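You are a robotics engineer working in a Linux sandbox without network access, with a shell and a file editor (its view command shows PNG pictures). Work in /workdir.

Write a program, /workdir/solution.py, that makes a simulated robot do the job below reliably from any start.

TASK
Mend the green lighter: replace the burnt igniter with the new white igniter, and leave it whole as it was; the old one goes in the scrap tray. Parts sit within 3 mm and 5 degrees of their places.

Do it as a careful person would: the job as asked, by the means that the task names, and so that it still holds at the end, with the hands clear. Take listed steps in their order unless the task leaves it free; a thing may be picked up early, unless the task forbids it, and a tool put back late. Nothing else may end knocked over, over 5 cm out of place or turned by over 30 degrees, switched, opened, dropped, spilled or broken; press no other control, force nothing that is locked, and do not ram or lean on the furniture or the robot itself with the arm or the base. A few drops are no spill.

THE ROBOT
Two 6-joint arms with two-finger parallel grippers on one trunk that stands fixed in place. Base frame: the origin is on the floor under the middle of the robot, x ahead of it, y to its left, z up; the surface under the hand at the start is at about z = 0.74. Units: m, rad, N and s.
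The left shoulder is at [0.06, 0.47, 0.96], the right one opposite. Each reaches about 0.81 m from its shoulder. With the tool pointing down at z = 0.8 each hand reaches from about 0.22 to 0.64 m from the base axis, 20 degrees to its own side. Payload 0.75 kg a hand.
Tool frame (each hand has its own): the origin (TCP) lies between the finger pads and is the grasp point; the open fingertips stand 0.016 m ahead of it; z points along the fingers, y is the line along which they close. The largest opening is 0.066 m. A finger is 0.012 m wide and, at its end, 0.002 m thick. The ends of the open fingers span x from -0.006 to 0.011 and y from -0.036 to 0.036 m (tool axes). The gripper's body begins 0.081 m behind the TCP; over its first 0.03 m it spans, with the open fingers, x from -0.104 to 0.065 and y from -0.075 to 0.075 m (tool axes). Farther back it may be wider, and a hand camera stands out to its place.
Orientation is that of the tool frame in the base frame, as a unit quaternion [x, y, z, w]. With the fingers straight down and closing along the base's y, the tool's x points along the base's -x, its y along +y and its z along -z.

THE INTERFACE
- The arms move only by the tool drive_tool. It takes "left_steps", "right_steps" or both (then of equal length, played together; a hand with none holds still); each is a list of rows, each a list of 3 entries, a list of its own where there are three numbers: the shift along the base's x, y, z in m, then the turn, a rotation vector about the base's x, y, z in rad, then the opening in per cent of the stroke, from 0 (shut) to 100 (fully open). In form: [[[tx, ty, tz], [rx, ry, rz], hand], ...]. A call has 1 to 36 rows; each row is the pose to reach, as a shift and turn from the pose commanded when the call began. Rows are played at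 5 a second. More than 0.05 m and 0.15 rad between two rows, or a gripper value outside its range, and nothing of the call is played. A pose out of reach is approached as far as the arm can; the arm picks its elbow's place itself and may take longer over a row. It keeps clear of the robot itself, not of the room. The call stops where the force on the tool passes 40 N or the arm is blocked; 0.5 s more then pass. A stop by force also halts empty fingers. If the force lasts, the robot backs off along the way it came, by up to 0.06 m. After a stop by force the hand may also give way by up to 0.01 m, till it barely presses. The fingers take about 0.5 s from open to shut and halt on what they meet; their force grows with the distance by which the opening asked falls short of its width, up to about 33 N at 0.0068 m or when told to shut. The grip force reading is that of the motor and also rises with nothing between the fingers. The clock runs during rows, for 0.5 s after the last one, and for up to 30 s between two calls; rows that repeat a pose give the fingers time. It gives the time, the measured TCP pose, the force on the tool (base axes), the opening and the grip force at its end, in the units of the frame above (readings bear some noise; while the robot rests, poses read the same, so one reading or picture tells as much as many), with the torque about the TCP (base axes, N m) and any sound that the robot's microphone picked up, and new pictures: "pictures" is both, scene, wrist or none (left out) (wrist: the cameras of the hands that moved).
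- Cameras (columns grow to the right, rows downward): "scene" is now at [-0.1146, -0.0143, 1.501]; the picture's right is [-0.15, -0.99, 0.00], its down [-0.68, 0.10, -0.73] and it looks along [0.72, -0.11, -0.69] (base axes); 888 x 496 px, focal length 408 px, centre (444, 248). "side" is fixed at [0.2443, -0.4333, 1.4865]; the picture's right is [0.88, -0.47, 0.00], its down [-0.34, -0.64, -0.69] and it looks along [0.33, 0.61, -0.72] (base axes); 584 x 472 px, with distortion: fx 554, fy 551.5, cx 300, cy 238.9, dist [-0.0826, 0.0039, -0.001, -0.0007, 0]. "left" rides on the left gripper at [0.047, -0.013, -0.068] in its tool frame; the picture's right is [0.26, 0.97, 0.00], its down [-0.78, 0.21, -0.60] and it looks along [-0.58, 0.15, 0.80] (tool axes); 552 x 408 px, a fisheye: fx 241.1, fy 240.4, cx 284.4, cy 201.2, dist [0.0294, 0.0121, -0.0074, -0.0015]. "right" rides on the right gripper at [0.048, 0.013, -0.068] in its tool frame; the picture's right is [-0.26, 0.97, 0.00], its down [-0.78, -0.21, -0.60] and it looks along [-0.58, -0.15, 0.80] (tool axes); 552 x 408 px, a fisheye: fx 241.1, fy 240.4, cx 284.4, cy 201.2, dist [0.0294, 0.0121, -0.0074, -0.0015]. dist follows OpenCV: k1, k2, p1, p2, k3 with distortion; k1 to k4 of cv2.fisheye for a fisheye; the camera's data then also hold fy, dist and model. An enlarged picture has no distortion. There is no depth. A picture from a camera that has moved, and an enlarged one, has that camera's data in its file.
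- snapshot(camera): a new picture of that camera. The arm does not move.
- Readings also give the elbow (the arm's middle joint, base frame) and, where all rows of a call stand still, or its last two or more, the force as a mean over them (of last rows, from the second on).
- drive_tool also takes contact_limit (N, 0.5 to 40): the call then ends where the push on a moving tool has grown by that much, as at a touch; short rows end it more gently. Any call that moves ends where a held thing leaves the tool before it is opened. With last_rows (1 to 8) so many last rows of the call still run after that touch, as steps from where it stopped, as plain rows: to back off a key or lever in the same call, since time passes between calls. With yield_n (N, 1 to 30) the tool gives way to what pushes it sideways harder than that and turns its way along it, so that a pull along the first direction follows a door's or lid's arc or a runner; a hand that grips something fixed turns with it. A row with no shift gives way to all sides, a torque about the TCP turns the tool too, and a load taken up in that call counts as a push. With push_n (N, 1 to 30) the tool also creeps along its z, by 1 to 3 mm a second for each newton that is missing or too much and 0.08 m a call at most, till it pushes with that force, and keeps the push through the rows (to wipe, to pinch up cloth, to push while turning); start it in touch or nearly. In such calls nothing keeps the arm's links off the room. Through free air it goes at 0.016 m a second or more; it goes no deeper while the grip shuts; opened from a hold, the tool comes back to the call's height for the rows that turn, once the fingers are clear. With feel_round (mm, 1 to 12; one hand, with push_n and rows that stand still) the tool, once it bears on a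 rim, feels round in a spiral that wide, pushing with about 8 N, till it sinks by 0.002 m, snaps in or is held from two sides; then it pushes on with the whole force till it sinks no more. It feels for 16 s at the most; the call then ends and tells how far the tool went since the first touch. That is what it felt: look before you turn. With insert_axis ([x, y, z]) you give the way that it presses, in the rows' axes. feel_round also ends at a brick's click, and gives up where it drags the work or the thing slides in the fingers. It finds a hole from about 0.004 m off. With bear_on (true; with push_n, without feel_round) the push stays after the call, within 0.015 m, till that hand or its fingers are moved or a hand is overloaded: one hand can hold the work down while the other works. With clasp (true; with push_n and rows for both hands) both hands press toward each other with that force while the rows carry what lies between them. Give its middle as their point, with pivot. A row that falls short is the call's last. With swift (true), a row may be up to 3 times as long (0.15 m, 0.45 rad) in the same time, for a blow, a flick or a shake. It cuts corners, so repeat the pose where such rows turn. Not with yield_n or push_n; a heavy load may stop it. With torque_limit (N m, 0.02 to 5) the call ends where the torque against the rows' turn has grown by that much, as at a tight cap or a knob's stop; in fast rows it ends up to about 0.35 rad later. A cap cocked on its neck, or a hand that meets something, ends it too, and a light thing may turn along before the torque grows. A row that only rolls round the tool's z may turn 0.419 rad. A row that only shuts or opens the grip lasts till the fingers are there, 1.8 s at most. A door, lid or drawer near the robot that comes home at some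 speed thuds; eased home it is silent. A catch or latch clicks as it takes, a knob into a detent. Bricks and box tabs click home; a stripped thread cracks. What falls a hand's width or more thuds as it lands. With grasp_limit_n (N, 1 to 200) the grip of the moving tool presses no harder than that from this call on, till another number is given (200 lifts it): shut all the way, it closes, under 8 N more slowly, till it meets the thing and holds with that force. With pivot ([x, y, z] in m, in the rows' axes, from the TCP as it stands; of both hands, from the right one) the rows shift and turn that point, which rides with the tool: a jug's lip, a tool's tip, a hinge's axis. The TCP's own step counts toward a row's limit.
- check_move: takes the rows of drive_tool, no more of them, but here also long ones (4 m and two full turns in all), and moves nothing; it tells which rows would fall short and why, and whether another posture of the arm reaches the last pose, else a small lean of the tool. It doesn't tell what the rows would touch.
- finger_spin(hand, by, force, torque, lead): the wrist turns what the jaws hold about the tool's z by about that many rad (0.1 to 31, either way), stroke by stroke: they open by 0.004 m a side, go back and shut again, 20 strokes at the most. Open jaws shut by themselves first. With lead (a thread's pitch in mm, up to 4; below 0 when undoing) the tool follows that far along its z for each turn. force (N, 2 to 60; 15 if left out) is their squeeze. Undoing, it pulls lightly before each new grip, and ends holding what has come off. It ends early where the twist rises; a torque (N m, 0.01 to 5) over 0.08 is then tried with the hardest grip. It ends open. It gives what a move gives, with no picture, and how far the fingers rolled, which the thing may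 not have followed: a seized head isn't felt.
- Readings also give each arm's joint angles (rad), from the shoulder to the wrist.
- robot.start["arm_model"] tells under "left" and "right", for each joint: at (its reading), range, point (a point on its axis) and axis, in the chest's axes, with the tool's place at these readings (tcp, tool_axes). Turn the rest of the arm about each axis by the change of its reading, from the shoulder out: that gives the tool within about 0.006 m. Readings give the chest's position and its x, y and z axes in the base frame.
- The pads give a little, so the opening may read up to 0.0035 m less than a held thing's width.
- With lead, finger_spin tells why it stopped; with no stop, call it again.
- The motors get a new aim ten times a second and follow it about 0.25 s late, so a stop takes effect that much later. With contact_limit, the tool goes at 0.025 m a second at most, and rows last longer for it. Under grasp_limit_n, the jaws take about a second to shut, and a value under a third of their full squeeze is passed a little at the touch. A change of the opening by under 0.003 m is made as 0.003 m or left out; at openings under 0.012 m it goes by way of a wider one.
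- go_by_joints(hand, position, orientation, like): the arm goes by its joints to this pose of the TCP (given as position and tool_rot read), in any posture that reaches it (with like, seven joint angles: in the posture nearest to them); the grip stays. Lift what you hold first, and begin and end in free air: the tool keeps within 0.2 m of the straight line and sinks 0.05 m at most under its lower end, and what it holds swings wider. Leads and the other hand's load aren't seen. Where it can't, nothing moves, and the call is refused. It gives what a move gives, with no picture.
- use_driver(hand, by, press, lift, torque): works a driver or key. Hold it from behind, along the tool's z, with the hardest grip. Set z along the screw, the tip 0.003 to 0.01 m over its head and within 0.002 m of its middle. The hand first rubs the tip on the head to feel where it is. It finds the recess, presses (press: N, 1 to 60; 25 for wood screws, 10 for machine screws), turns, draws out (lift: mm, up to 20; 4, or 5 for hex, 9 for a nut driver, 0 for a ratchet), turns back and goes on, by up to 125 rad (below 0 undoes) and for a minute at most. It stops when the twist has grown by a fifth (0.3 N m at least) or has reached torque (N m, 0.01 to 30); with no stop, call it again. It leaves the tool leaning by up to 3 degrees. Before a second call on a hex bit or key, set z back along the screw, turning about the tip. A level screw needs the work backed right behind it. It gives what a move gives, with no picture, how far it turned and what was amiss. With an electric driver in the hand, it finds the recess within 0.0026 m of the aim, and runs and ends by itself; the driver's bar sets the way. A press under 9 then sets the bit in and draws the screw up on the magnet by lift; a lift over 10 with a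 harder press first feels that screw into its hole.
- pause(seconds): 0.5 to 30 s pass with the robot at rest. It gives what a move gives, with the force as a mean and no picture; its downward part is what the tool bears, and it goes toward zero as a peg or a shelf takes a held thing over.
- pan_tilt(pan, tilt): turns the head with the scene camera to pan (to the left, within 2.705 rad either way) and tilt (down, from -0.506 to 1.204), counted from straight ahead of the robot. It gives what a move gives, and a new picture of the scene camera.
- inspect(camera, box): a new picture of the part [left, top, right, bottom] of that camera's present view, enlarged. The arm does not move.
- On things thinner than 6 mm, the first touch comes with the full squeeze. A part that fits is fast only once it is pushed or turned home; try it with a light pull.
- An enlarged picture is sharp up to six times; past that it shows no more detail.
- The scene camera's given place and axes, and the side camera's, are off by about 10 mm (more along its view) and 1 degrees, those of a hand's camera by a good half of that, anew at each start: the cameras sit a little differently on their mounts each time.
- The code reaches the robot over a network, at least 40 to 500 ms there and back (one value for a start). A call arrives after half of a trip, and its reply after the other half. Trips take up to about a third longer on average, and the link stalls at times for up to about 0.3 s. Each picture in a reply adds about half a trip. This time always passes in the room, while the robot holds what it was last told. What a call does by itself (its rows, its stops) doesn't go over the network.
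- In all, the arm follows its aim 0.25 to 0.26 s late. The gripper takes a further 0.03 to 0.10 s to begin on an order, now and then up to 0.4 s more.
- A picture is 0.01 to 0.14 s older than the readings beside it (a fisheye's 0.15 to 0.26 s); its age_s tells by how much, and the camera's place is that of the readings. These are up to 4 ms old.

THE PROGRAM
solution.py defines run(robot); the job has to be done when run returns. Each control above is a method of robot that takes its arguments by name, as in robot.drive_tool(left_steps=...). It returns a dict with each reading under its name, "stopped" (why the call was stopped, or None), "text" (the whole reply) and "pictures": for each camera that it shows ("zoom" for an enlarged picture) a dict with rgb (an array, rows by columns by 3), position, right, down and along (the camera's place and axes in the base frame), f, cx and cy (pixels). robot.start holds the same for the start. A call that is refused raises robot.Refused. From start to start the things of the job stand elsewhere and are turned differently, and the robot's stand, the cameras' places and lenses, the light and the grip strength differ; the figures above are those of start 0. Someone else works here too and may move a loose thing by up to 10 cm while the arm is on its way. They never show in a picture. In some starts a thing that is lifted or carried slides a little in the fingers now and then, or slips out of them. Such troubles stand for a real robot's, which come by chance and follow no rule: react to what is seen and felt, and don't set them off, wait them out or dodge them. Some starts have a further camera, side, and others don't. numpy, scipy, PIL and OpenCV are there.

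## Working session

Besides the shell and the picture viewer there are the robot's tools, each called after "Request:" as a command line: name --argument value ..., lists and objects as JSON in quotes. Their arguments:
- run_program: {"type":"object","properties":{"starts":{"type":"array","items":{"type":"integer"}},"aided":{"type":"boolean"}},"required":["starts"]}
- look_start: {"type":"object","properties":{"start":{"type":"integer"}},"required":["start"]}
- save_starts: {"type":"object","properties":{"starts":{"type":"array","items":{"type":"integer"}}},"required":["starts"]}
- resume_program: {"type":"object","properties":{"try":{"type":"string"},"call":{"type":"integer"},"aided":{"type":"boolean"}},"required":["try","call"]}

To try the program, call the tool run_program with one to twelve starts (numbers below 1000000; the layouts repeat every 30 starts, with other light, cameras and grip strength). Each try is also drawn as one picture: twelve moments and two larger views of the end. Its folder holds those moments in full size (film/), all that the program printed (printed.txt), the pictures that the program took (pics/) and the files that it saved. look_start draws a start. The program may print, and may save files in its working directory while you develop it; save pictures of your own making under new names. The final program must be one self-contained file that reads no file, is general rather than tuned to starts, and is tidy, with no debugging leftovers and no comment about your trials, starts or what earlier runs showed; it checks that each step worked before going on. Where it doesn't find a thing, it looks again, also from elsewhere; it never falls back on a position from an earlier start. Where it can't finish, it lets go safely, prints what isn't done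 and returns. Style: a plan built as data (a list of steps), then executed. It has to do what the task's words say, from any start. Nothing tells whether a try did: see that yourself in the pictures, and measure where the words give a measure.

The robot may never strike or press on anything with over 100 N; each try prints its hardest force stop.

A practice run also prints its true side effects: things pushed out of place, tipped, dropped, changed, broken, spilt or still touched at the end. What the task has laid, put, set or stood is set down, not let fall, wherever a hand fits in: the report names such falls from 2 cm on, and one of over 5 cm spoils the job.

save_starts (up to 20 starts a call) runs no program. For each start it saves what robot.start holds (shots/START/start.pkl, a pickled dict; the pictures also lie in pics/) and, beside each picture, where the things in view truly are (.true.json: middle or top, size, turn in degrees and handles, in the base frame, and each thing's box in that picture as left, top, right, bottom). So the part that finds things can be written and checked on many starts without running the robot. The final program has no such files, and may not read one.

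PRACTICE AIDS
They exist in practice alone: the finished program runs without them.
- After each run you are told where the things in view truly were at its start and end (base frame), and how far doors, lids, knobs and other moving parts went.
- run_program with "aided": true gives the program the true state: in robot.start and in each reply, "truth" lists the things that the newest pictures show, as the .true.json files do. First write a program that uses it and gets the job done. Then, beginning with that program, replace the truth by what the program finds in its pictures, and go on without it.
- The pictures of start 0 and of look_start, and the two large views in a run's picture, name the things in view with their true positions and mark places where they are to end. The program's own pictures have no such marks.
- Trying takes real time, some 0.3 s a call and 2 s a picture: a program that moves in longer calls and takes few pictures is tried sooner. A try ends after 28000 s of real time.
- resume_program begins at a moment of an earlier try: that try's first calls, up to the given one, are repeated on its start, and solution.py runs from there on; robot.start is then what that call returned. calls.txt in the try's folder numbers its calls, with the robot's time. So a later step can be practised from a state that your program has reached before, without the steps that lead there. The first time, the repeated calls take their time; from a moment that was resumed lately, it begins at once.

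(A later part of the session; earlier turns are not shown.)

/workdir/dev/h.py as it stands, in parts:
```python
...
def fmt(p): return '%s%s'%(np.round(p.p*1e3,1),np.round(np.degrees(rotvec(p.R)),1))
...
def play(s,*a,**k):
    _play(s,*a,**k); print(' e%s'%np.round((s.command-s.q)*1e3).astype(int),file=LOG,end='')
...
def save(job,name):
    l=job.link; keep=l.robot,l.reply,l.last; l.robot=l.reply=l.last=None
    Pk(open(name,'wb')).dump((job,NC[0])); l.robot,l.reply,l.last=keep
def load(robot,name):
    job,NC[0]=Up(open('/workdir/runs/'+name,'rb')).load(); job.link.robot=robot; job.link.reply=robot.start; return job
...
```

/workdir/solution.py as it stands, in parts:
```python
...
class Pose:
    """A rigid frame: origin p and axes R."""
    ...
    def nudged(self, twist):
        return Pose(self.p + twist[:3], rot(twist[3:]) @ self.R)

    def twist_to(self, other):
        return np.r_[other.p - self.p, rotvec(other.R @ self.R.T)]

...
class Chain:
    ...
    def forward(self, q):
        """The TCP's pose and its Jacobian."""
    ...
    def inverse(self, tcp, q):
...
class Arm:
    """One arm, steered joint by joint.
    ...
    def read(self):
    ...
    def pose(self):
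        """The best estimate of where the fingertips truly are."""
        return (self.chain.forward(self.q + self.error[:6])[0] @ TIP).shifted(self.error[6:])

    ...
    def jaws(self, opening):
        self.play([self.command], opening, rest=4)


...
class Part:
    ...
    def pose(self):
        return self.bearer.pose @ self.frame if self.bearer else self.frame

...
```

```bash
cd /workdir && sed -n '/=== 3 /,$p' runs/045_start5/log.txt | cut -c1-230 | grep -v 'fit\[' | head -170
```

```text
=== 3 pry the cover off (call 84)
  #85 t137 L n16 tip[334.3 336.8 910.6] F[9 -2 -2] w66.0  e[-13 -5 10 32 -6 -43] miss [4.3 -3.2 10.6 -0.9 -2.5 0.2] 
  #86 t140 R n8 tip[365.1 -15.6 848.8] F[-7 -8 1] w66.0  e[-6 16 -2 43 -12 -44] miss [0.5 -0.7 -4.2 0.1 0.9 0.9] 
    seek lighter 0.98 [363.2 -44.1 740.0][0.0 0.0 -1.3]
  #88 t143 R n5 tip[356.4 -89.4 798.0] F[6 8 -5] w30.0  e[-13 -14 4 73 -12 -78] miss [2.2 -1.6 2.0 -0.5 -0.5 -0.6] 
  #90 t145 R n3 tip[354.9 -88.8 774.6] F[0 1 4] w30.0  e[-13 31 -3 86 -8 -95] miss [0.7 -1.5 2.6 -0.1 -0.3 -0.4] 
  #92 t147 R n2 tip[353.5 -89.4 757.3] F[-4 -4 4] w30.0  e[-12 31 -13 81 -7 -88] miss [-0.9 -2.3 -1.7 -0.2 0.1 -0.1] 
  #93 t148 R n2 tip[353.2 -89.0 748.2] F[-6 -6 4] w30.0  e[-7 30 -14 87 -7 -99] miss [-1.2 -1.9 -1.8 -0.3 0.2 -0.3] 
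  #94 t149 R n2 tip[353.6 -86.6 745.6] F[-4 -4 4] w30.0  e[-8 30 -14 76 -3 -82] miss [-0.8 0.5 -0.5 0.1 -0.2 0.3] 
  #96 t152 R n5 tip[354.0 -86.2 745.5] F[-5 -5 3] w9.7  e[-8 29 -12 78 -3 -84]
  #97 t153 R n2 tip[354.2 -85.6 743.7] F[-8 -11 25] w9.7  e[-9 73 -9 75 -2 -88]
  #98 t157 L n16 tip[361.3 -13.7 785.7] F[-8 11 1] w66.0  e[-5 8 -5 39 -18 -37] miss [-4.1 7.8 -21.3 2.3 1.5 -0.3] 
  #100 t159 L n2 tip[368.3 -19.8 782.7] F[-7 9 3] w66.0  e[-9 7 -2 48 -28 -50] miss [0.8 1.5 -0.4 0.4 0.2 0.2] 
  #102 t161 L n2 tip[368.5 -21.4 770.6] F[3 -2 3] w66.0  e[-4 10 3 42 -17 -46] miss [0.7 -0.1 0.6 -0.3 -0.1 0.2] 
  #103 t163 L n2 tip[368.6 -22.0 761.5] F[-6 8 4] w66.0  e[-4 6 2 48 -29 -49] miss [0.8 -0.7 0.4 0.1 -0.0 -0.1] 
  #104 t164 L n2 tip[368.0 -21.8 758.1] F[1 -2 4] w66.0  e[-5 10 7 49 -22 -50] miss [0.2 -0.4 1.0 -0.1 -0.2 0.0] 
  #106 t167 L n5 tip[367.5 -21.6 756.8] F[1 1 5] w49.5  e[-4 8 6 44 -21 -46]
  #107 t168 L n2 tip[367.5 -21.5 756.9] F[7 -8 -8] w49.5  e[-5 -40 6 46 -21 -48]
  #108 t169 L n2 tip[367.3 -21.3 757.1] F[6 -8 -10] w49.5  e[-5 -48 5 49 -22 -50]
  #109 t171 L n2 tip[367.2 -21.2 757.2] F[8 -11 -16] w49.5  e[-6 -57 5 53 -22 -53]
  #110 t172 L n2 tip[367.2 -20.9 757.2] F[9 -12 -17] w49.5  e[-6 -65 4 54 -22 -55]
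  #111 t173 L n2 tip[367.1 -20.6 757.3] F[8 -11 -21] w49.5  e[-6 -73 2 56 -21 -57]
  #112 t174 L n2 tip[367.0 -20.4 757.4] F[14 -16 -21] w49.5  e[-6 -82 3 56 -23 -57]
  #113 t176 L n2 tip[367.1 -20.5 757.6] F[13 -17 -22] w49.5  e[-6 -90 2 56 -22 -57]
  #114 t177 L n2 tip[366.9 -20.3 757.8] F[7 -10 -25] w49.5  e[-6 -98 1 57 -23 -58]
  #115 t178 L n2 tip[366.9 -20.1 758.0] F[12 -15 -26] w49.5  e[-7 -107 1 59 -23 -60]
  #116 t180 L n3 tip[367.2 -19.8 757.0] F[-5 10 5] w49.5  e[-6 14 -2 55 -18 -56]
   TRUTH white ign [485 284 757] y-90 t0 | red trigg [370 -15 755] y-92 t2 | green cas [369 15 762] y-92 t2 | nose coll [354 -164 752] y86 t92 | scrap tra [485 -135 762] y-90 t0 | green lig [367 -40 750] y-92 t2 |
!!! TROUBLE the cover doesn't come off
  #117 t182 R n5 tip[353.4 -83.0 741.9] F[-6 -5 23] w21.0  e[-13 64 1 74 -6 -90]
  #118 t184 R n3 tip[353.4 -84.0 750.8] F[3 3 -6] w21.7  e[-14 -14 -3 90 -1 -103] miss [-0.0 -1.0 -3.1 -0.5 0.1 -0.4] touch
  #119 t185 R n3 tip[354.0 -81.3 792.3] F[1 1 -6] w21.7  e[-13 -14 -3 78 -9 -85] miss [0.5 1.7 -0.7 -0.0 0.2 0.2] 
  #120 t188 L n5 tip[366.8 -20.8 756.2] F[3 -4 0] w61.5  e[-7 10 2 52 -19 -55]
  #121 t190 L n3 tip[366.7 -20.3 768.2] F[2 -3 -6] w61.5  e[-7 -38 1 47 -20 -43] miss [-0.1 0.5 0.0 0.1 -0.1 -0.1] touch
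  #122 t191 L n2 tip[366.3 -21.8 794.6] F[-1 1 -6] w61.5  e[-7 -36 -4 39 -19 -37] miss [-0.5 -1.0 1.6 -0.3 -0.1 -0.2] 
=== 3 pry the cover off (call 122)
  #123 t195 L n17 tip[335.9 337.0 911.7] F[9 -3 -3] w61.5  e[-12 -5 13 29 -8 -44] miss [5.9 -3.0 11.7 -0.8 -2.7 0.4] 
  #124 t197 R n5 tip[364.9 -10.8 850.9] F[-6 -9 1] w65.5  e[-6 20 -7 45 -11 -45] miss [-3.6 2.5 -2.2 0.7 0.8 1.2] 
    seek lighter 0.98 [365.2 -40.7 740.0][0.0 0.0 -1.3]
  #126 t200 R n5 tip[357.4 -86.2 798.9] F[6 5 -5] w29.5  e[-12 -13 3 72 -15 -82] miss [2.3 -1.1 2.8 -0.4 -0.2 -0.8] 
  #128 t203 R n3 tip[355.2 -84.2 771.9] F[0 0 3] w29.5  e[-9 28 1 87 -9 -100] miss [0.2 -0.2 -0.1 -0.3 -0.3 -0.2] 
  #130 t204 R n2 tip[355.6 -85.4 758.3] F[0 0 4] w29.5  e[-15 28 0 94 -6 -106] miss [0.3 -0.8 -0.7 -0.3 -0.3 -0.1] 
  #131 t206 R n2 tip[355.0 -85.6 749.8] F[-4 -4 4] w29.5  e[-16 30 -9 99 -6 -109] miss [-0.3 -1.0 -0.2 -0.2 -0.2 0.1] 
  #132 t207 R n2 tip[356.1 -83.7 746.9] F[-1 -1 4] w29.5  e[-16 31 -10 85 1 -97] miss [0.8 1.0 0.9 0.4 -0.4 -0.1] 
  #134 t210 R n5 tip[356.7 -84.0 746.8] F[-2 -1 5] w9.7  e[-14 30 -11 79 1 -86]
  #135 t211 R n2 tip[356.9 -83.7 745.3] F[-9 -9 25] w9.7  e[-13 75 -7 75 -1 -89]
  #136 t215 L n16 tip[363.4 -10.3 785.2] F[-8 9 3] w65.5  e[-4 8 -6 34 -14 -34] miss [-3.5 8.5 -21.8 2.2 1.3 -0.3] 
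  #138 t217 L n2 tip[368.7 -19.4 782.0] F[-8 9 3] w65.5  e[-5 3 5 44 -35 -46] miss [-1.0 0.5 -1.0 0.6 0.4 -0.2] 
  #140 t219 L n2 tip[370.8 -20.4 770.9] F[3 -2 3] w65.5  e[-9 9 7 44 -20 -43] miss [0.9 -0.4 0.9 -0.2 -0.4 0.1] 
  #141 t220 L n2 tip[369.9 -18.9 760.1] F[-8 9 4] w65.5  e[-9 5 2 53 -33 -54] miss [-0.0 1.1 -0.9 0.5 0.1 0.1] 
  #142 t222 L n2 tip[371.3 -20.2 757.8] F[1 -2 4] w65.5  e[-9 8 8 52 -21 -49] miss [1.4 -0.1 0.8 -0.1 -0.4 0.1] 
  #144 t224 L n5 tip[371.0 -20.2 757.7] F[0 0 6] w49.5  e[-7 7 7 46 -22 -42]
  #145 t225 L n2 tip[371.0 -20.2 757.9] F[0 -2 -9] w49.5  e[-7 -41 7 45 -22 -40]
  #146 t227 L n2 tip[371.1 -20.0 758.0] F[4 -5 -14] w49.5  e[-7 -50 7 48 -22 -42]
  #147 t228 L n2 tip[371.0 -20.0 758.0] F[8 -11 -15] w49.5  e[-7 -59 8 48 -22 -42]
  #148 t229 L n2 tip[371.0 -19.8 757.9] F[11 -14 -15] w49.5  e[-8 -67 6 52 -21 -47]
  #149 t230 L n2 tip[370.2 -19.4 757.9] F[2 -5 -19] w49.5  e[-9 -75 5 55 -24 -54]
  #150 t232 L n2 tip[370.3 -19.2 758.2] F[10 -14 -21] w49.5  e[-9 -83 5 55 -25 -53]
  #151 t233 L n2 tip[370.4 -19.0 758.0] F[15 -20 -23] w49.5  e[-8 -92 2 51 -22 -48]
  #152 t234 L n2 tip[370.2 -18.7 758.4] F[7 -11 -23] w49.5  e[-8 -100 4 55 -26 -54]
  #153 t236 L n2 tip[370.5 -18.6 758.7] F[9 -12 -27] w49.5  e[-8 -109 4 58 -26 -54]
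  #154 t237 L n3 tip[371.0 -18.8 758.9] F[-4 6 6] w49.5 heard: pop e[-6 12 4 47 -25 -44]
   TRUTH white ign [485 284 757] y-90 t0 | red trigg [374 -14 755] y-93 t2 | green cas [373 16 763] y-93 t2 | nose coll [357 -161 752] y85 t92 | scrap tra [485 -135 762] y-90 t0 | green lig [370 -39 750] y-93 t2 |
!!! TROUBLE the cover doesn't come off
  #155 t239 R n5 tip[357.9 -83.7 741.9] F[-2 -2 23] w18.7  e[-12 63 1 72 -1 -89]
  #156 t241 R n3 tip[357.8 -83.2 754.2] F[6 7 -7] w21.7  e[-14 -11 1 89 -2 -97] miss [-0.1 0.5 0.3 0.0 -0.2 0.2] touch
  #157 t242 R n3 tip[356.9 -82.1 792.6] F[0 0 -6] w21.7  e[-14 -17 -1 77 -15 -87] miss [-1.0 1.6 -0.4 0.2 0.5 0.4] 
  #158 t245 L n5 tip[371.0 -19.9 758.2] F[2 -2 0] w61.5  e[-7 10 4 45 -20 -44]
  #159 t246 L n3 tip[370.4 -19.8 769.4] F[-2 1 -6] w61.5  e[-7 -41 6 44 -23 -44] miss [-0.6 0.1 -0.8 0.1 0.2 0.0] touch
  #160 t248 L n2 tip[371.3 -20.5 793.3] F[0 0 -6] w61.5  e[-7 -38 -4 42 -14 -39] miss [0.3 -0.6 0.3 -0.3 -0.2 -0.0] 
=== 3 pry the cover off (call 160)
  #161 t252 L n17 tip[335.3 337.5 911.7] F[9 -3 -2] w61.5  e[-8 -5 12 27 -8 -36] miss [5.3 -2.5 11.7 -1.0 -2.7 0.3] 
  #162 t254 R n5 tip[367.1 -10.2 851.0] F[-7 -8 0] w65.5  e[-7 21 -7 47 -11 -48] miss [-3.6 2.1 -2.0 0.7 0.6 1.2] 
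    seek lighter 0.98 [369.3 -41.5 740.0][0.0 0.0 -1.3]
  #164 t257 R n5 tip[362.0 -85.9 798.1] F[7 7 -4] w29.5  e[-14 -18 10 78 -18 -89] miss [2.4 -0.3 2.1 -0.5 -0.1 -0.7] 
  #166 t259 R n3 tip[358.9 -86.0 772.5] F[1 1 4] w29.5  e[-9 28 4 83 -16 -95] miss [-0.5 -1.2 0.5 -0.1 -0.1 -0.1] 
  #168 t261 R n2 tip[359.3 -87.8 756.9] F[-6 -6 4] w29.5  e[-13 26 -8 89 -15 -101] miss [-0.4 -2.9 -2.1 -0.4 0.2 -0.3] 
  #169 t262 R n2 tip[361.0 -85.9 750.2] F[-2 -4 5] w29.5  e[-7 29 -10 85 -6 -100] miss [1.2 -1.0 0.2 0.1 -0.3 -0.4] 
  #170 t263 R n2 tip[359.5 -85.5 746.5] F[-3 -3 5] w29.5  e[-8 31 -13 86 -6 -97] miss [-0.2 -0.6 0.5 -0.0 -0.3 0.0] 
  #172 t266 R n5 tip[359.8 -85.0 746.4] F[-2 -4 6] w9.7  e[-9 30 -11 86 -5 -97]
  #173 t267 R n2 tip[360.2 -84.6 744.5] F[-7 -11 26] w9.7  e[-8 74 -8 79 -5 -91]
  #174 t272 L n16 tip[366.3 -13.3 785.3] F[-8 10 2] w65.5  e[-6 4 3 37 -23 -40] miss [-6.0 6.1 -21.7 2.4 1.7 -0.2] 
  #176 t273 L n2 tip[374.3 -19.8 784.2] F[-4 6 2] w65.5  e[-11 8 1 49 -25 -51] miss [1.1 0.5 1.1 0.1 -0.4 0.1] 
  #178 t275 L n2 tip[375.2 -21.2 773.3] F[-2 2 3] w65.5  e[-10 11 1 48 -21 -46] miss [1.9 -1.2 3.2 -0.4 -0.5 -0.1] 
  #179 t276 L n2 tip[372.8 -18.7 760.2] F[2 -2 4] w65.5  e[-9 9 8 44 -24 -46] miss [-0.4 1.2 -0.8 0.1 0.2 0.1] 
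  #180 t278 L n2 tip[374.4 -19.6 757.4] F[-3 5 4] w65.5  e[-5 11 -4 45 -17 -47] miss [1.1 0.4 0.3 -0.1 -0.3 0.2] 
  #182 t281 L n5 tip[373.5 -20.2 757.6] F[-2 3 3] w49.5  e[-6 9 0 46 -22 -46]
  #183 t282 L n2 tip[373.7 -20.2 757.9] F[6 -6 -4] w49.5  e[-5 -40 1 46 -24 -44]
  #184 t283 L n2 tip[374.5 -22.3 764.1] F[4 -5 -5] w49.5  e[-6 -39 2 42 -24 -40]
  #185 t285 L n2 tip[375.0 -22.8 766.9] F[-2 1 -6] w49.5  e[-6 -43 3 45 -26 -42]
  #186 t286 L n2 tip[376.0 -25.4 774.6] F[5 -6 -4] w49.5  e[-6 -40 4 39 -26 -39]
  #187 t287 L n2 tip[377.7 -26.5 780.6] F[5 -5 -4] w49.5  e[-6 -39 5 43 -26 -45]
  #188 t289 L n2 tip[378.3 -27.1 783.4] F[1 -1 -6] w49.5  e[-6 -43 4 45 -26 -43]
  #189 t290 L n2 tip[379.6 -28.2 789.6] F[3 -4 -5] w49.5  e[-6 -42 6 48 -28 -44]
  #190 t291 L n2 tip[380.2 -30.1 795.5] F[4 -6 -5] w49.5  e[-6 -43 7 41 -28 -38]
  #191 t292 L n2 tip[381.8 -31.1 800.9] F[5 -4 -5] w49.5  e[-6 -42 7 46 -26 -47]
  #192 t294 L n3 tip[374.8 -22.4 760.0] F[-1 2 4] w49.5  e[-6 10 4 43 -18 -44]
   TRUTH white ign [485 284 757] y-90 t0 | red trigg [377 -14 755] y-94 t2 | green cas [377 14 767] y-94 t4 | nose coll [358 -159 752] y85 t92 | scrap tra [485 -135 762] y-90 t0 | green lig [373 -38 750] y-93 t2 |
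!!! TROUBLE the cover doesn't come off
  #193 t296 R n5 tip[360.7 -84.5 740.4] F[-5 -6 22] w19.5  e[-8 61 0 75 -4 -93]
  #194 t298 R n3 tip[360.1 -83.6 752.2] F[5 5 -7] w21.7  e[-11 -14 0 83 -4 -90] miss [-0.6 0.9 -0.2 0.0 -0.3 0.3] touch
  #195 t299 R n3 tip[361.8 -83.9 793.1] F[-1 0 -7] w21.7  e[-11 -16 -6 77 -8 -84] miss [1.2 0.6 0.1 0.2 -0.1 0.2] 
  #196 t302 L n5 tip[374.3 -22.1 758.7] F[-4 5 0] w61.5  e[-6 8 4 42 -19 -40]
  #197 t303 L n2 tip[373.4 -21.3 767.8] F[6 -5 -6] w61.5  e[-7 -42 5 42 -18 -44] miss [-0.9 0.8 -2.9 0.3 0.3 0.1] touch
  #198 t305 L n3 tip[374.1 -22.7 792.6] F[4 -4 -6] w61.5  e[-7 -38 -1 39 -15 -38] miss [-0.2 -0.6 -0.4 -0.1 -0.0 -0.1] 
  #199 t309 L n17 tip[334.0 337.0 909.8] F[9 -2 -3] w61.5  e[-13 -9 12 26 -7 -33] miss [4.0 -3.0 9.8 -0.9 -2.4 -0.2] 
  #200 t312 R n11 tip[334.4 -290.8 912.4] F[8 3 -2] w21.7  e[-16 0 19 38 -16 -61] miss [4.4 9.2 12.4 2.4 -1.5 0.6] 
```

```bash
cd /workdir && ls -t dev | head -60; ls runs | wc -l; grep -l "blocked" runs/*/printed.txt runs/*/log.txt 2>/dev/null | head -20; grep -h -i "blocked\|stopped" runs/*/printed.txt runs/*/log.txt 2>/dev/null | cut -c1-250 | head -30
```

```text
seat.sh
h.py
held.py
sub.py
refit.py
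ov.py
mk.sh
f16.py
f15.py
f14.py
f13.py
f12.py
f11.py
f10.py
f9.py
f8.py
f7.py
f6.py
f5.py
f4.py
f3.py
f2.py
f1.py
poses2.pkl
shape.py
poses.pkl
e9.py
st.py
e8.py
e7.py
p1.py
lib1.py
e6.py
lib0.py
e5.py
e2.py
vis.py
e4.py
e3.py
model0.py
kin.py
e1.py
mont.py
57
runs/020_start0/printed.txt
[0, 0.12, 0, 0, 0, 0] left tip [303.3  39.2 742.2]  F [ 2.1 -2.1  0.9] w 0.0 0.2 e [  1. 143.  -9.  67. -16. -75.] stopped (left hand): the force on the tool passed its limit at 45 N (the readings are from after the stop); the commanded pose is now t
5 left tip [299.9  40.5 742.1]  F [-0.6  0.7  3.7] w 0.0097 0.1 e [ -5.  69.   2.  78. -17. -85.] stopped in row 3 (left hand): the force on the tool passed its limit at 41 N (the readings are from after the stop); the commanded pose is now the measu
pull 2 left tip [358.9  40.5 762.2]  F [-0.3  0.5  0.3] w 0.0451 33.1 e [ -10. -120.  -14.   72.  -20.  -70.] stopped in row 4 (left hand): the arm was blocked; the commanded pose is now the measured one []
['stops so far: 1, the hardest at 40 N', 'stopped in row 11 (right hand): the force on the tool passed its limit at 40 N (the readings are from after the stop); the commanded pose is now the measured one']
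{'push_n': 28, 'bear_on': True, 'insert_axis': [0, 0, -1]} left tip [360.1  39.2 758. ]  F [-1.4  2.   4.5] w 0.0451 33.1 e [  -6. -119.   -1.   41.  -10.  -39.] stopped in row 11 (right hand): the force on the tool passed its limit at 40 N (the read
 right tip [364.4 -23.4 745. ]  F [-3.  -6.   3.1] w 0.0493 32.6 e [ -2.  60. -16.  40.  13. -38.] stopped in row 11 (right hand): the force on the tool passed its limit at 40 N (the readings are from after the stop); the commanded pose is now the me
['stops so far: 1, the hardest at 40 N', 'stopped in row 3 (left hand): the force on the tool passed its limit at 40 N (the readings are from after the stop); the commanded pose is now the measured one']
{'push_n': 23, 'insert_axis': [0, 0, 1]} left tip [348.1  55.8 766.6]  F [0.4 0.3 0.9] w 0.0449 31.4 e [  -8.  -90.   16.  173. -154. -205.] stopped in row 3 (left hand): the force on the tool passed its limit a []
 right tip [354.7  -6.9 748.1]  F [ 0.7  0.3 -0.2] w 0.0493 32.7 e [-33.  55.  -3.   4.  28.  -6.] stopped in row 3 (left hand): the force on the tool passed its limit a []
TROUBLE 1 call 26 a move was stopped: stopped in row 10 (left hand): the held thing left the tool; the commanded pose is now the measured one
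TROUBLE 1 call 28 a move was stopped: stopped in row 6 (left hand): the held thing left the tool; the commanded pose is now the measured one
TROUBLE 1 call 32 a move was stopped: stopped in row 4 (left hand): the held thing left the tool; the commanded pose is now the measured one
TROUBLE 1 call 54 a move was stopped: stopped in row 2 (left hand): the held thing left the tool; the commanded pose is now the measured one
  #26 t54 L n13 tip[403.7  50.6 794.6] F[-4  3 -1] w0.0 e[0 0 0 0 0 0] stopped in row 10 (left hand): the held thing left the tool; the commanded pose is now the measured onestopped in row 10 (left hand): the held thing left the tool; the commanded p
!!! TROUBLE a move was stopped: stopped in row 10 (left hand): the held thing left the tool; the commanded pose is now the measured one
  #28 t48 L n13 tip[479.3 114.5 797.6] F[-4 0 -1] w0.0 stopped in row 6 (left hand): the held thing left the tool; the commanded pose is now the measured one
!!! TROUBLE a move was stopped: stopped in row 6 (left hand): the held thing left the tool; the commanded pose is now the measured one
  #32 t62 L n13 tip[507.1 137.9 793.5] F[-4 1 0] w0.0 stopped in row 4 (left hand): the held thing left the tool; the commanded pose is now the measured one
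!!! TROUBLE a move was stopped: stopped in row 4 (left hand): the held thing left the tool; the commanded pose is now the measured one
  #54 t92 L n2 tip[559.7 184.6 793.6] F[-1 1 0] w0.0 stopped in row 2 (left hand): the held thing left the tool; the commanded pose is now the measured one
!!! TROUBLE a move was stopped: stopped in row 2 (left hand): the held thing left the tool; the commanded pose is now the measured one
```

```bash
cd /workdir && for r in 044_start0 044_start1 045_start2 045_start4; do echo "## $r"; sed -n '/=== 3 /,/=== 4 /p' runs/$r/log.txt | grep -v 'fit\[' | cut -c1-200 | tail -14; done; cat runs/045_start3/calls.txt | sed -n 160,178p | cut -c1-250
```

```text
## 044_start0
  #94 t123 L n2 tip[360.9 -19.4 761.8] F[2 -2 3] w65.9  e[-4 8 3 44 -13 -42] miss [0.7 -0.4 0.7 -0.0 -0.1 -0.2] 
  #95 t124 L n2 tip[360.5 -18.9 757.7] F[1 -2 2] w65.9  e[-5 10 0 45 -10 -40] miss [0.3 0.1 0.7 -0.0 -0.2 -0.2] 
  #97 t126 L n5 tip[360.7 -19.1 757.6] F[0 2 7] w49.6  e[-3 9 -1 36 -10 -33]
  #98 t127 L n2 tip[360.8 -19.1 757.7] F[7 -7 -8] w49.6  e[-4 -39 -1 41 -10 -38]
  #99 t128 L n2 tip[361.0 -18.9 757.7] F[6 -7 -13] w49.6  e[-4 -48 -1 43 -10 -38]
  #100 t129 L n2 tip[360.7 -18.5 758.0] F[8 -9 -15] w49.6  e[-4 -56 -1 46 -13 -42]
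  #101 t130 L n2 tip[363.3 -23.1 774.0] F[6 -7 -4] w49.6 heard: pop e[-4 -37 -1 41 -14 -42]
  #102 t131 L n2 tip[362.2 -20.2 790.5] F[1 -1 -7] w49.6  e[-9 -36 -13 34 -1 -29] miss [1.5 -1.0 1.0 -0.5 -0.3 -0.1] 
  #103 t132 R n2 tip[347.1 -81.9 743.9] F[4 5 2] w9.7  e[-12 18 -8 72 0 -86]
  #104 t134 R n5 tip[347.2 -83.5 742.7] F[-1 -1 0] w29.6  e[-11 18 -14 74 7 -82]
  #105 t135 R n2 tip[348.4 -83.3 753.5] F[5 5 -7] w29.6  e[-11 -11 -9 85 6 -88] miss [1.2 0.2 -1.1 0.1 -0.4 0.1] touch
  #106 t136 R n3 tip[348.4 -81.4 792.3] F[0 1 -6] w29.6  e[-11 -13 -19 75 5 -81] miss [1.2 2.2 -0.7 0.5 -0.3 0.1] 
   TRUTH white ign [485 285 757] y-90 t0 | red trigg [365 -14 753] y-92 t0 | green cas [367 13 797] y-92 t2 | nose coll [351 -151 752] y2 t90 | scrap tra [485 -135 762] y-90 t0 | green lig [362 -40 74
=== 4 put the cover aside (call 106)
## 044_start1
  #101 t154 L n2 tip[370.4 -21.8 760.1] F[-1 0 2] w65.6  e[-8 4 7 36 -14 -36] miss [0.3 0.6 -1.0 -0.1 -0.1 0.2] 
  #102 t156 L n2 tip[369.9 -21.5 756.2] F[-7 9 3] w65.6  e[-2 2 0 39 -22 -40] miss [-0.2 1.0 -0.8 0.3 0.2 -0.1] 
  #104 t158 L n5 tip[370.9 -22.3 756.4] F[-4 7 4] w49.8  e[-1 0 3 38 -22 -38]
  #105 t160 L n2 tip[370.7 -22.4 756.4] F[3 -3 -8] w49.8  e[-3 -49 3 42 -22 -40]
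  #106 t161 L n2 tip[370.7 -22.2 756.6] F[0 0 -15] w49.8  e[-3 -57 4 45 -24 -40]
  #107 t162 L n2 tip[370.9 -22.0 756.8] F[3 -6 -16] w49.8  e[-3 -66 4 49 -24 -42]
  #108 t164 L n2 tip[374.5 -27.9 775.1] F[-1 0 -5] w49.8 heard: pop e[-4 -46 8 45 -25 -42]
  #109 t165 L n2 tip[370.5 -20.9 786.8] F[1 -3 -7] w49.8  e[-7 -44 9 36 -23 -32] miss [-0.3 1.4 -1.5 0.3 0.3 -0.2] 
  #110 t166 R n2 tip[357.0 -86.4 744.1] F[7 6 4] w9.7  e[-13 22 -7 76 0 -93]
  #111 t169 R n5 tip[356.9 -86.1 744.2] F[1 1 1] w29.7  e[-13 22 -8 71 2 -84]
  #112 t170 R n2 tip[357.3 -85.7 756.4] F[5 5 -7] w29.7  e[-13 -5 -3 85 -5 -92] miss [0.4 0.4 0.2 -0.0 -0.1 0.1] touch
  #113 t172 R n3 tip[357.3 -83.8 794.1] F[-2 0 -6] w29.7  e[-13 -6 -12 71 -6 -80] miss [0.4 2.3 1.1 0.4 0.0 0.1] 
   TRUTH white ign [485 284 757] y-90 t0 | green cas [368 11 795] y-92 t2 | nose coll [351 -164 752] y-1 t90 | scrap tra [485 -135 762] y-90 t0 | green lig [365 -44 749] y-93 t0 | red trigg [368 -19 7
=== 4 put the cover aside (call 113)
## 045_start2
  #113 t144 L n2 tip[365.4 -18.6 760.6] F[-7 8 3] w65.5  e[-2 14 -6 16 -11 -9] miss [-0.5 1.0 -0.5 0.2 0.2 -0.2] 
  #114 t145 L n2 tip[365.8 -19.2 756.7] F[-8 8 2] w65.5  e[3 12 -4 18 -13 -13] miss [-0.1 0.4 -0.3 0.1 0.2 -0.0] 
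  #116 t147 L n5 tip[366.8 -20.1 757.2] F[-5 7 4] w50.0  e[2 12 -3 17 -10 -8]
  #117 t148 L n2 tip[367.0 -20.1 757.5] F[4 -1 -8] w50.0  e[2 -36 -2 20 -10 -6]
  #118 t149 L n2 tip[367.2 -20.1 757.6] F[3 -2 -13] w50.0  e[2 -45 -2 21 -9 -6]
  #119 t150 L n2 tip[367.4 -20.0 757.7] F[4 -4 -15] w50.0  e[2 -54 -2 23 -9 -6]
  #120 t151 L n2 tip[369.6 -23.5 770.1] F[0 -1 -5] w50.0 heard: pop e[2 -41 -2 21 -9 -9]
  #121 t152 L n2 tip[368.7 -21.3 790.2] F[-2 1 -5] w50.0  e[-1 -30 -6 11 4 -2] miss [1.9 -1.2 1.1 -0.4 -0.4 0.0] 
  #122 t153 R n2 tip[355.8 -84.6 743.7] F[5 2 6] w9.8  e[0 -4 4 3 3 -9]
  #123 t155 R n5 tip[355.2 -85.2 743.3] F[1 1 1] w29.7  e[0 -4 2 3 3 -8]
  #124 t156 R n2 tip[354.5 -84.0 753.8] F[4 5 -7] w29.7  e[-2 -36 4 5 5 -8] miss [-0.8 1.2 -1.5 0.2 -0.0 0.1] touch
  #125 t157 R n3 tip[356.5 -84.5 791.7] F[-1 -1 -6] w29.7  e[-6 -34 -10 18 15 -21] miss [1.3 0.7 -1.3 0.1 -0.5 -0.3] 
   TRUTH white ign [485 284 757] y-90 t0 | green cas [372 12 798] y-92 t2 | nose coll [355 -143 752] y-3 t90 | scrap tra [485 -135 762] y-90 t0 | green lig [368 -41 749] y-92 t0 | red trigg [371 -16 7
=== 4 put the cover aside (call 125)
## 045_start4
  #129 t160 L n2 tip[369.4 -18.8 756.7] F[-3 6 2] w66.1  e[-4 5 0 50 -14 -48] miss [1.3 0.1 -0.4 0.1 -0.3 0.1] 
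  #131 t162 L n5 tip[369.0 -19.0 756.7] F[-4 7 4] w49.9  e[-5 4 0 52 -15 -48]
  #132 t163 L n2 tip[369.1 -18.9 757.2] F[3 -2 -10] w49.9  e[-4 -44 1 53 -16 -48]
  #133 t164 L n2 tip[369.2 -18.8 757.3] F[7 -9 -14] w49.9  e[-4 -53 1 53 -17 -48]
  #134 t166 L n2 tip[369.1 -18.6 757.4] F[8 -11 -17] w49.9  e[-4 -61 0 53 -17 -48]
  #135 t166 L n2 tip[368.9 -18.2 757.5] F[4 -6 -18] w49.9  e[-4 -69 -1 55 -18 -50]
  #136 t168 L n2 tip[373.5 -25.0 781.3] F[2 -4 -5] w49.9 heard: pop e[-4 -38 1 50 -18 -48]
  #137 t169 L n2 tip[367.8 -18.7 787.4] F[-1 2 -5] w49.9  e[-3 -42 -2 38 -17 -36] miss [-1.2 0.3 -1.2 -0.0 0.3 -0.2] 
  #138 t170 R n2 tip[356.3 -84.3 743.7] F[2 1 4] w9.7  e[-13 16 0 77 3 -97]
  #139 t172 R n5 tip[355.5 -84.8 743.1] F[0 1 0] w29.7  e[-14 16 0 81 1 -93]
  #140 t173 R n2 tip[355.8 -85.5 753.5] F[4 4 -6] w29.7  e[-13 -14 1 74 -1 -85] miss [0.2 -0.7 -1.6 -0.2 0.1 -0.1] touch
  #141 t174 R n3 tip[355.0 -83.1 791.5] F[-1 -2 -5] w29.7  e[-11 -17 -5 63 0 -72] miss [-0.5 1.7 -1.5 0.1 0.1 0.3] 
   TRUTH white ign [485 285 757] y-90 t0 | green cas [369 11 795] y-94 t2 | nose coll [352 -163 752] y-2 t90 | scrap tra [485 -135 762] y-90 t0 | green lig [366 -42 749] y-93 t0 | red trigg [370 -17 7
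=== 4 put the cover aside (call 141)
160 238.0 s drive_tool
161 238.4 s snapshot
162 239.9 s drive_tool
163 241.3 s drive_tool
164 242.8 s drive_tool
165 243.2 s snapshot
166 245.5 s drive_tool
167 246.9 s drive_tool
168 248.2 s drive_tool
169 249.6 s drive_tool
170 250.9 s drive_tool
171 252.2 s drive_tool
172 253.6 s drive_tool
173 254.9 s drive_tool
174 256.3 s drive_tool
175 257.6 s drive_tool
176 259.1 s drive_tool
177 261.2 s drive_tool
178 262.7 s drive_tool
```

```bash
cd /workdir && cat > dev/x1.py <<'E'
def run(robot):
    job=load(robot,'045_start3/state3.pkl'); l=job.link; l.last=None; L,R=job.arms
    for a,e in ((L,[-6,18,-10,20,3,-14]),(R,[2,48,-8,-2,6,-1])):
        a.read(); a.command=a.q+np.array(e)/1000; a.opening=0
    def show(t):
        r=l.reply; d=L.chain.forward(L.q)[0].twist_to(L.chain.forward(L.command)[0])
        print(t,'L',np.round(L.pose.p*1e3,1),np.round(r['left_contact_force'],1),np.round((L.command-L.q)*1e3),'d',np.round(d[:3]*1e3),'R',np.round(R.pose.p*1e3,1),np.round(r['right_contact_force'],1),l.sounds)
    l.sounds.clear(); base=L.command
    print(l.reply['left_elbow'],l.reply['right_elbow'])
    try:
        for pull in (0.05,0.08,0.11,0.12,0.127,0.134,0.141,0.148,0.155,0.162,0.169):
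            L.play([base-pull*Arm.SHOULDER],rest=3); show(pull)
            if l.sounds: break
    except Trouble as t: print(t); show('stop')
E
cat src/[a-f]_*.py dev/h.py dev/x1.py > solution.py
```

```text
(no output)
```

Request:
resume_program --try "045_start3" --call 166 --aided true

```text
start 3: the program ran to its end; ended at 256 s after 6 calls; force stops 0; side effects: gl shell was pushed out of place; gl shell is still touched; gl cover is still touched; picture: runs/046_start3/film.png
truly, at the start (base frame, m): white igniter middle [0.485, 0.285, 0.757], turned -90.0 degrees; red trigger middle [0.574, 0.172, 0.764], turned -90.0 degrees; green case cover middle [0.572, 0.202, 0.771], turned -90.0 degrees; nose collar middle [0.565, 0.116, 0.764], turned 88.0 degrees; scrap tray top [0.485, -0.135, 0.755], turned -90.0 degrees; scrap tray middle [0.485, -0.135, 0.762], turned -90.0 degrees; gas lighter board middle [0.555, 0.12, 0.745], turned -90.0 degrees; green lighter middle [0.572, 0.146, 0.76], turned -90.0 degrees
truly, at the end (base frame, m): white igniter middle [0.485, 0.285, 0.757], turned -90.0 degrees; red trigger middle [0.37, -0.015, 0.756], turned -92.0 degrees; green case cover middle [0.369, 0.015, 0.764], turned -92.0 degrees; nose collar middle [0.355, -0.162, 0.752], turned 93.0 degrees; scrap tray top [0.485, -0.135, 0.755], turned -90.0 degrees; green lighter middle [0.366, -0.04, 0.751], turned -92.0 degrees; scrap tray middle [0.485, -0.135, 0.762], turned -90.0 degrees; gas lighter board middle [0.555, 0.12, 0.745], turned -90.0 degrees
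[0.22, 0.2652, 1.1212] [0.217, -0.309, 1.1682]
0.05 L [370.7 -19.4 761.2] [-2.2 0.5 -12.8] [-6.0 -33.0 -8.0 22.0 -1.0 -16.0] d [7.0 -7.0 22.0] R [359.7 -82.6 745.8] [-3.0 -3.7 24.1] []
0.08 L [370.6 -19.2 761.2] [7.1 -10.7 -19.6] [-7.0 -62.0 -8.0 27.0 -1.0 -19.0] d [10.0 -11.0 39.0] R [359.8 -82.5 746.0] [-2.3 -2.7 22.9] []
0.11 L [370.8 -19.1 761.3] [9.8 -13.5 -24.6] [-8.0 -92.0 -8.0 31.0 -1.0 -21.0] d [12.0 -14.0 57.0] R [359.8 -82.3 746.0] [-1.5 -3.3 23.4] []
0.12 L [370.7 -19.0 761.5] [7.6 -11.6 -27.4] [-8.0 -101.0 -8.0 32.0 -2.0 -23.0] d [13.0 -15.0 62.0] R [359.8 -82.0 745.8] [-2.7 -2.3 23.6] []
0.127 L [370.9 -18.8 761.8] [8.6 -12.5 -28.4] [-7.0 -107.0 -8.0 32.0 -4.0 -23.0] d [13.0 -16.0 66.0] R [359.9 -81.8 746.0] [-1.0 -2.8 24.8] []
a move was stopped: stopped in row 4 (left hand): the arm was blocked; the commanded pose is now the measured one
stop L [371.3 -18.7 762.7] [-4.4 3.5 -1.0] [0.0 0.0 0.0 0.0 0.0 0.0] d [0.0 0.0 0.0] R [360.2 -81.6 746.0] [1.9 2.2 -0.3] []
```

```bash
cd /workdir && cat > dev/x1.py <<'E'
def run(robot):
    job=load(robot,'045_start3/state3.pkl'); l=job.link; l.last=None; L,R=job.arms
    for a,e in ((L,[-6,18,-10,20,3,-14]),(R,[2,48,-8,-2,6,-1])):
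        a.read(); a.command=a.q+np.array(e)/1000; a.opening=0
    def show(t):
        r=l.reply; d=L.chain.forward(L.q)[0].twist_to(L.chain.forward(L.command)[0])
        print(t,'L',np.round(L.pose.p*1e3,1),np.round(r['left_contact_force'],1),np.round((L.command-L.q)*1e3),'d',np.round(d[:3]*1e3),'R',np.round(R.pose.p*1e3,1),np.round(r['right_contact_force'],1),r['left_grip_width'],l.sounds)
    l.sounds.clear(); show('start')
    robot.inspect(camera='right',box=[150,40,400,230])
    robot.inspect(camera='left',box=[60,60,500,380])
    L.jaws(0.066)
    L.play([L.command-0.049*Arm.SHOULDER]); show('up')
    L.jaws(0); show('shut')
    robot.inspect(camera='right',box=[150,40,400,230])
    base=L.command+0.049*Arm.SHOULDER
    try:
        for pull in (0.07,0.08,0.09,0.10,0.11,0.12,0.127):
            L.play([base-pull*Arm.SHOULDER],rest=2); show(pull)
            if l.sounds: break
    except Trouble as t: print(t); show('stop')
E
cat src/[a-f]_*.py dev/h.py dev/x1.py > solution.py
```

```text
(no output)
```

Request:
resume_program --try "045_start3" --call 166 --aided true

```text
start 3: the program ran to its end; ended at 265 s after 13 calls; force stops 0; side effects: gl shell was pushed out of place; gl shell is still touched; picture: runs/047_start3/film.png
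truly, at the start (base frame, m): white igniter middle [0.485, 0.285, 0.757], turned -90.0 degrees; red trigger middle [0.574, 0.172, 0.764], turned -90.0 degrees; green case cover middle [0.572, 0.202, 0.771], turned -90.0 degrees; nose collar middle [0.565, 0.116, 0.764], turned 88.0 degrees; scrap tray top [0.485, -0.135, 0.755], turned -90.0 degrees; scrap tray middle [0.485, -0.135, 0.762], turned -90.0 degrees; gas lighter board middle [0.555, 0.12, 0.745], turned -90.0 degrees; green lighter middle [0.572, 0.146, 0.76], turned -90.0 degrees
truly, at the end (base frame, m): white igniter middle [0.485, 0.285, 0.757], turned -90.0 degrees; red trigger middle [0.371, -0.016, 0.755], turned -93.0 degrees; green case cover middle [0.37, 0.014, 0.762], turned -93.0 degrees; nose collar middle [0.354, -0.163, 0.752], turned 93.0 degrees; scrap tray top [0.485, -0.135, 0.755], turned -90.0 degrees; green lighter middle [0.367, -0.041, 0.75], turned -93.0 degrees; scrap tray middle [0.485, -0.135, 0.762], turned -90.0 degrees; gas lighter board middle [0.555, 0.12, 0.745], turned -90.0 degrees
start L [370.9 -19.6 761.1] [-6.8 7.2 3.0] [-6.0 18.0 -10.0 20.0 3.0 -14.0] d [1.0 0.0 -6.0] R [359.7 -82.8 745.8] [-2.6 -4.3 23.1] 0.0494 []
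up L [372.7 -20.6 767.2] [0.2 0.2 -5.6] [-4.0 -21.0 -8.0 20.0 -1.0 -14.0] d [5.0 -6.0 16.0] R [359.9 -82.7 745.8] [-2.2 -3.7 23.6] 0.0656 []
shut L [373.5 -21.7 771.4] [2.1 -4.3 -3.6] [-4.0 -15.0 -7.0 20.0 -3.0 -14.0] d [4.0 -5.0 12.0] R [360.6 -82.9 745.2] [-1.4 -4.0 22.8] 0.0 []
0.07 L [376.5 -24.0 781.8] [5.9 -6.6 -4.0] [-3.0 -18.0 -6.0 19.0 -2.0 -14.0] d [3.0 -5.0 13.0] R [360.6 -82.8 745.2] [-1.8 -3.3 23.4] 0.0 []
0.08 L [377.9 -25.4 787.0] [-1.7 1.0 -4.1] [-2.0 -20.0 -5.0 18.0 -1.0 -12.0] d [3.0 -5.0 14.0] R [360.6 -82.8 745.2] [-1.2 -3.1 21.8] 0.0 []
0.09 L [378.5 -26.1 789.7] [0.7 -2.6 -3.7] [-1.0 -26.0 -5.0 15.0 -2.0 -9.0] d [3.0 -6.0 17.0] R [360.6 -82.7 745.2] [-1.8 -2.9 22.7] 0.0 []
0.1 L [380.2 -27.1 796.1] [2.7 -1.9 -4.1] [-1.0 -25.0 -4.0 20.0 -2.0 -17.0] d [2.0 -6.0 17.0] R [360.6 -82.7 745.2] [-1.4 -2.2 23.3] 0.0 []
0.11 L [381.6 -28.9 801.4] [0.3 0.0 -5.9] [-2.0 -27.0 -2.0 23.0 1.0 -18.0] d [2.0 -5.0 18.0] R [360.6 -82.7 745.2] [-1.4 -1.6 22.3] 0.0 []
0.12 L [382.4 -29.8 806.8] [0.6 -0.4 -5.1] [-2.0 -28.0 -1.0 25.0 -2.0 -17.0] d [2.0 -5.0 18.0] R [360.6 -82.6 745.2] [-0.4 -2.3 22.6] 0.0 []
0.127 L [382.7 -30.7 810.2] [-1.7 0.6 -5.3] [-1.0 -31.0 2.0 22.0 -6.0 -17.0] d [2.0 -5.0 19.0] R [360.6 -82.6 745.2] [-1.2 -3.5 22.5] 0.0 []
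```

```bash
cd /workdir && ls runs/047_start3/pics && python3 -c "
from PIL import Image
import glob
fs=sorted(glob.glob('runs/047_start3/pics/*zoom*.png'))[:2]
ims=[Image.open(f) for f in fs]
W=sum(i.width for i in ims);H=max(i.height for i in ims)
m=Image.new('RGB',(W,H));x=0
for i in ims: m.paste(i,(x,0));x+=i.width
m.save('/tmp/m.png');print(m.size)"
```

```text
199_zoom.json
199_zoom.png
200_zoom.json
200_zoom.png
204_zoom.json
204_zoom.png
(1104, 552)
```

View /tmp/m.png

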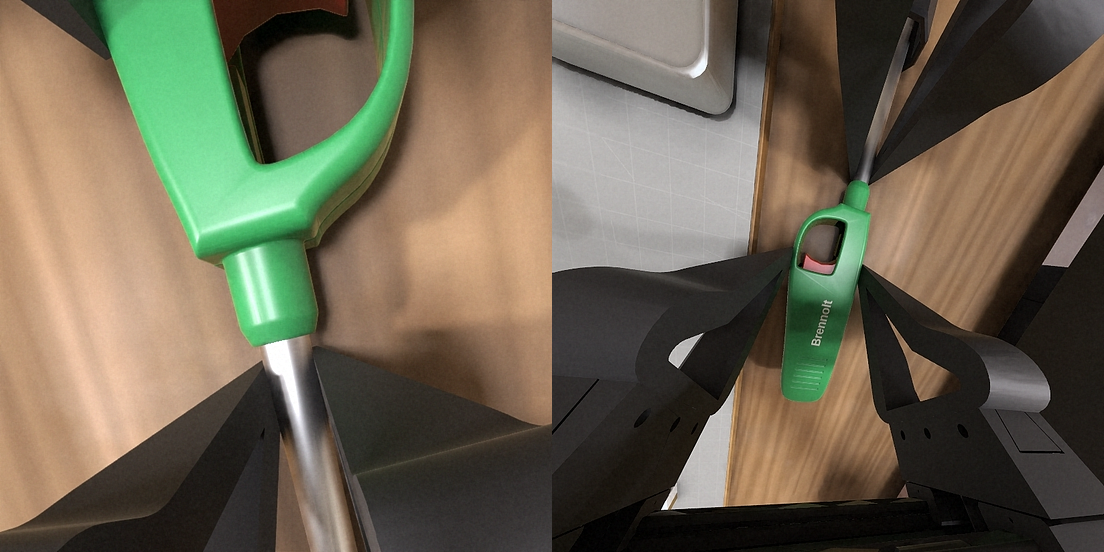

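```bash
cd /workdir && cat > dev/x1.py <<'E'
def run(robot):
    job=load(robot,'045_start3/state3.pkl'); l=job.link; l.last=None; L,R=job.arms
    for a,e in ((L,[-6,18,-10,20,3,-14]),(R,[2,48,-8,-2,6,-1])):
        a.read(); a.command=a.q+np.array(e)/1000; a.opening=0
    def show(t):
        r=l.reply; d=L.chain.forward(L.q)[0].twist_to(L.chain.forward(L.command)[0])
        print(t,'L',np.round(L.pose.p*1e3,1),np.round(r['left_contact_force'],1),np.round((L.command-L.q)*1e3),'d',np.round(d[:3]*1e3),'R',np.round(R.pose.p*1e3,1),np.round(r['right_contact_force'],1),r['left_grip_width'],l.sounds)
    l.sounds.clear(); show('start')
    base=L.command
    try:
        L.play([base-0.07*Arm.SHOULDER])
        for pull in (0.125,0.135,0.145,0.155,0.165,0.175,0.19):
            L.play([base-pull*Arm.SHOULDER]*2+[base-0.08*Arm.SHOULDER],rest=1); show(pull)
            if l.sounds: break
    except Trouble as t: print(t); show('stop')
E
cat src/[a-f]_*.py dev/h.py dev/x1.py > solution.py
```

```text
(no output)
```

Request:
resume_program --try "045_start3" --call 166 --aided true

```text
start 3: the program ran to its end; ended at 252 s after 4 calls; force stops 0; side effects: gl shell was pushed out of place; gl shell is still touched; gl cover is still touched; picture: runs/048_start3/film.png
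truly, at the start (base frame, m): white igniter middle [0.485, 0.285, 0.757], turned -90.0 degrees; red trigger middle [0.574, 0.172, 0.764], turned -90.0 degrees; green case cover middle [0.572, 0.202, 0.771], turned -90.0 degrees; nose collar middle [0.565, 0.116, 0.764], turned 88.0 degrees; scrap tray top [0.485, -0.135, 0.755], turned -90.0 degrees; scrap tray middle [0.485, -0.135, 0.762], turned -90.0 degrees; gas lighter board middle [0.555, 0.12, 0.745], turned -90.0 degrees; green lighter middle [0.572, 0.146, 0.76], turned -90.0 degrees
truly, at the end (base frame, m): white igniter middle [0.485, 0.285, 0.757], turned -90.0 degrees; red trigger middle [0.369, -0.015, 0.755], turned -92.0 degrees; green case cover middle [0.367, 0.015, 0.762], turned -92.0 degrees; nose collar middle [0.355, -0.162, 0.752], turned 93.0 degrees; scrap tray top [0.485, -0.135, 0.755], turned -90.0 degrees; green lighter middle [0.366, -0.04, 0.75], turned -92.0 degrees; scrap tray middle [0.485, -0.135, 0.762], turned -90.0 degrees; gas lighter board middle [0.555, 0.12, 0.745], turned -90.0 degrees
start L [370.9 -19.6 761.1] [-6.8 7.2 3.0] [-6.0 18.0 -10.0 20.0 3.0 -14.0] d [1.0 0.0 -6.0] R [359.7 -82.8 745.8] [-2.6 -4.3 23.1] 0.0494 []
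0.125 L [370.8 -19.2 761.1] [10.2 -15.0 -19.3] [-7.0 -61.0 -11.0 24.0 3.0 -14.0] d [9.0 -11.0 40.0] R [359.8 -82.6 745.9] [-0.8 -2.7 22.2] 0.0494 []
0.135 L [370.8 -19.1 761.1] [2.3 -4.5 -20.0] [-7.0 -60.0 -13.0 24.0 5.0 -14.0] d [9.0 -11.0 40.0] R [359.8 -82.3 745.9] [-1.9 -2.4 25.0] 0.0494 []
a move was stopped: stopped in row 4 (left hand): the arm was blocked; the commanded pose is now the measured one
stop L [370.5 -19.0 761.4] [-4.9 4.4 -0.3] [0.0 0.0 0.0 0.0 0.0 0.0] d [0.0 0.0 0.0] R [359.5 -81.9 745.3] [1.8 1.6 -0.3] 0.0494 []
```

```bash
cd /workdir && cat > dev/x1.py <<'E'
def run(robot):
    job=load(robot,'045_start3/state3.pkl'); l=job.link; l.last=None; L,R=job.arms
    for a,e in ((L,[-6,18,-10,20,3,-14]),(R,[2,48,-8,-2,6,-1])):
        a.read(); a.command=a.q+np.array(e)/1000; a.opening=0
    def show(t):
        r=l.reply; d=L.chain.forward(L.q)[0].twist_to(L.chain.forward(L.command)[0])
        print(t,'L',fmt(Pose(L.pose.p,L.pose.R@R0.T)),np.round(r['left_contact_force'],1),r['left_moment'],np.round((L.command-L.q)*1e3),'d',np.round(d[:3]*1e3),'R',np.round(R.pose.p*1e3,1),np.round(r['right_contact_force'],1),r['left_grip_width'],l.sounds)
    R0=L.pose.R
    l.sounds.clear(); show('start')
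    base=L.command
    try:
        L.play([base-0.10*Arm.SHOULDER]); show('pre')
        c=L.chain.forward(L.command)[0]
        for ang in (-0.05,-0.1,-0.15,-0.2,-0.25,-0.3):
            L.play([L.chain.inverse(c.nudged(np.r_[0,0,0,ang,0,0]),L.command)],rest=2); show(ang)
            if l.sounds: break
    except Trouble as t: print(t); show('stop')
E
cat src/[a-f]_*.py dev/h.py dev/x1.py > solution.py
```

```text
(no output)
```

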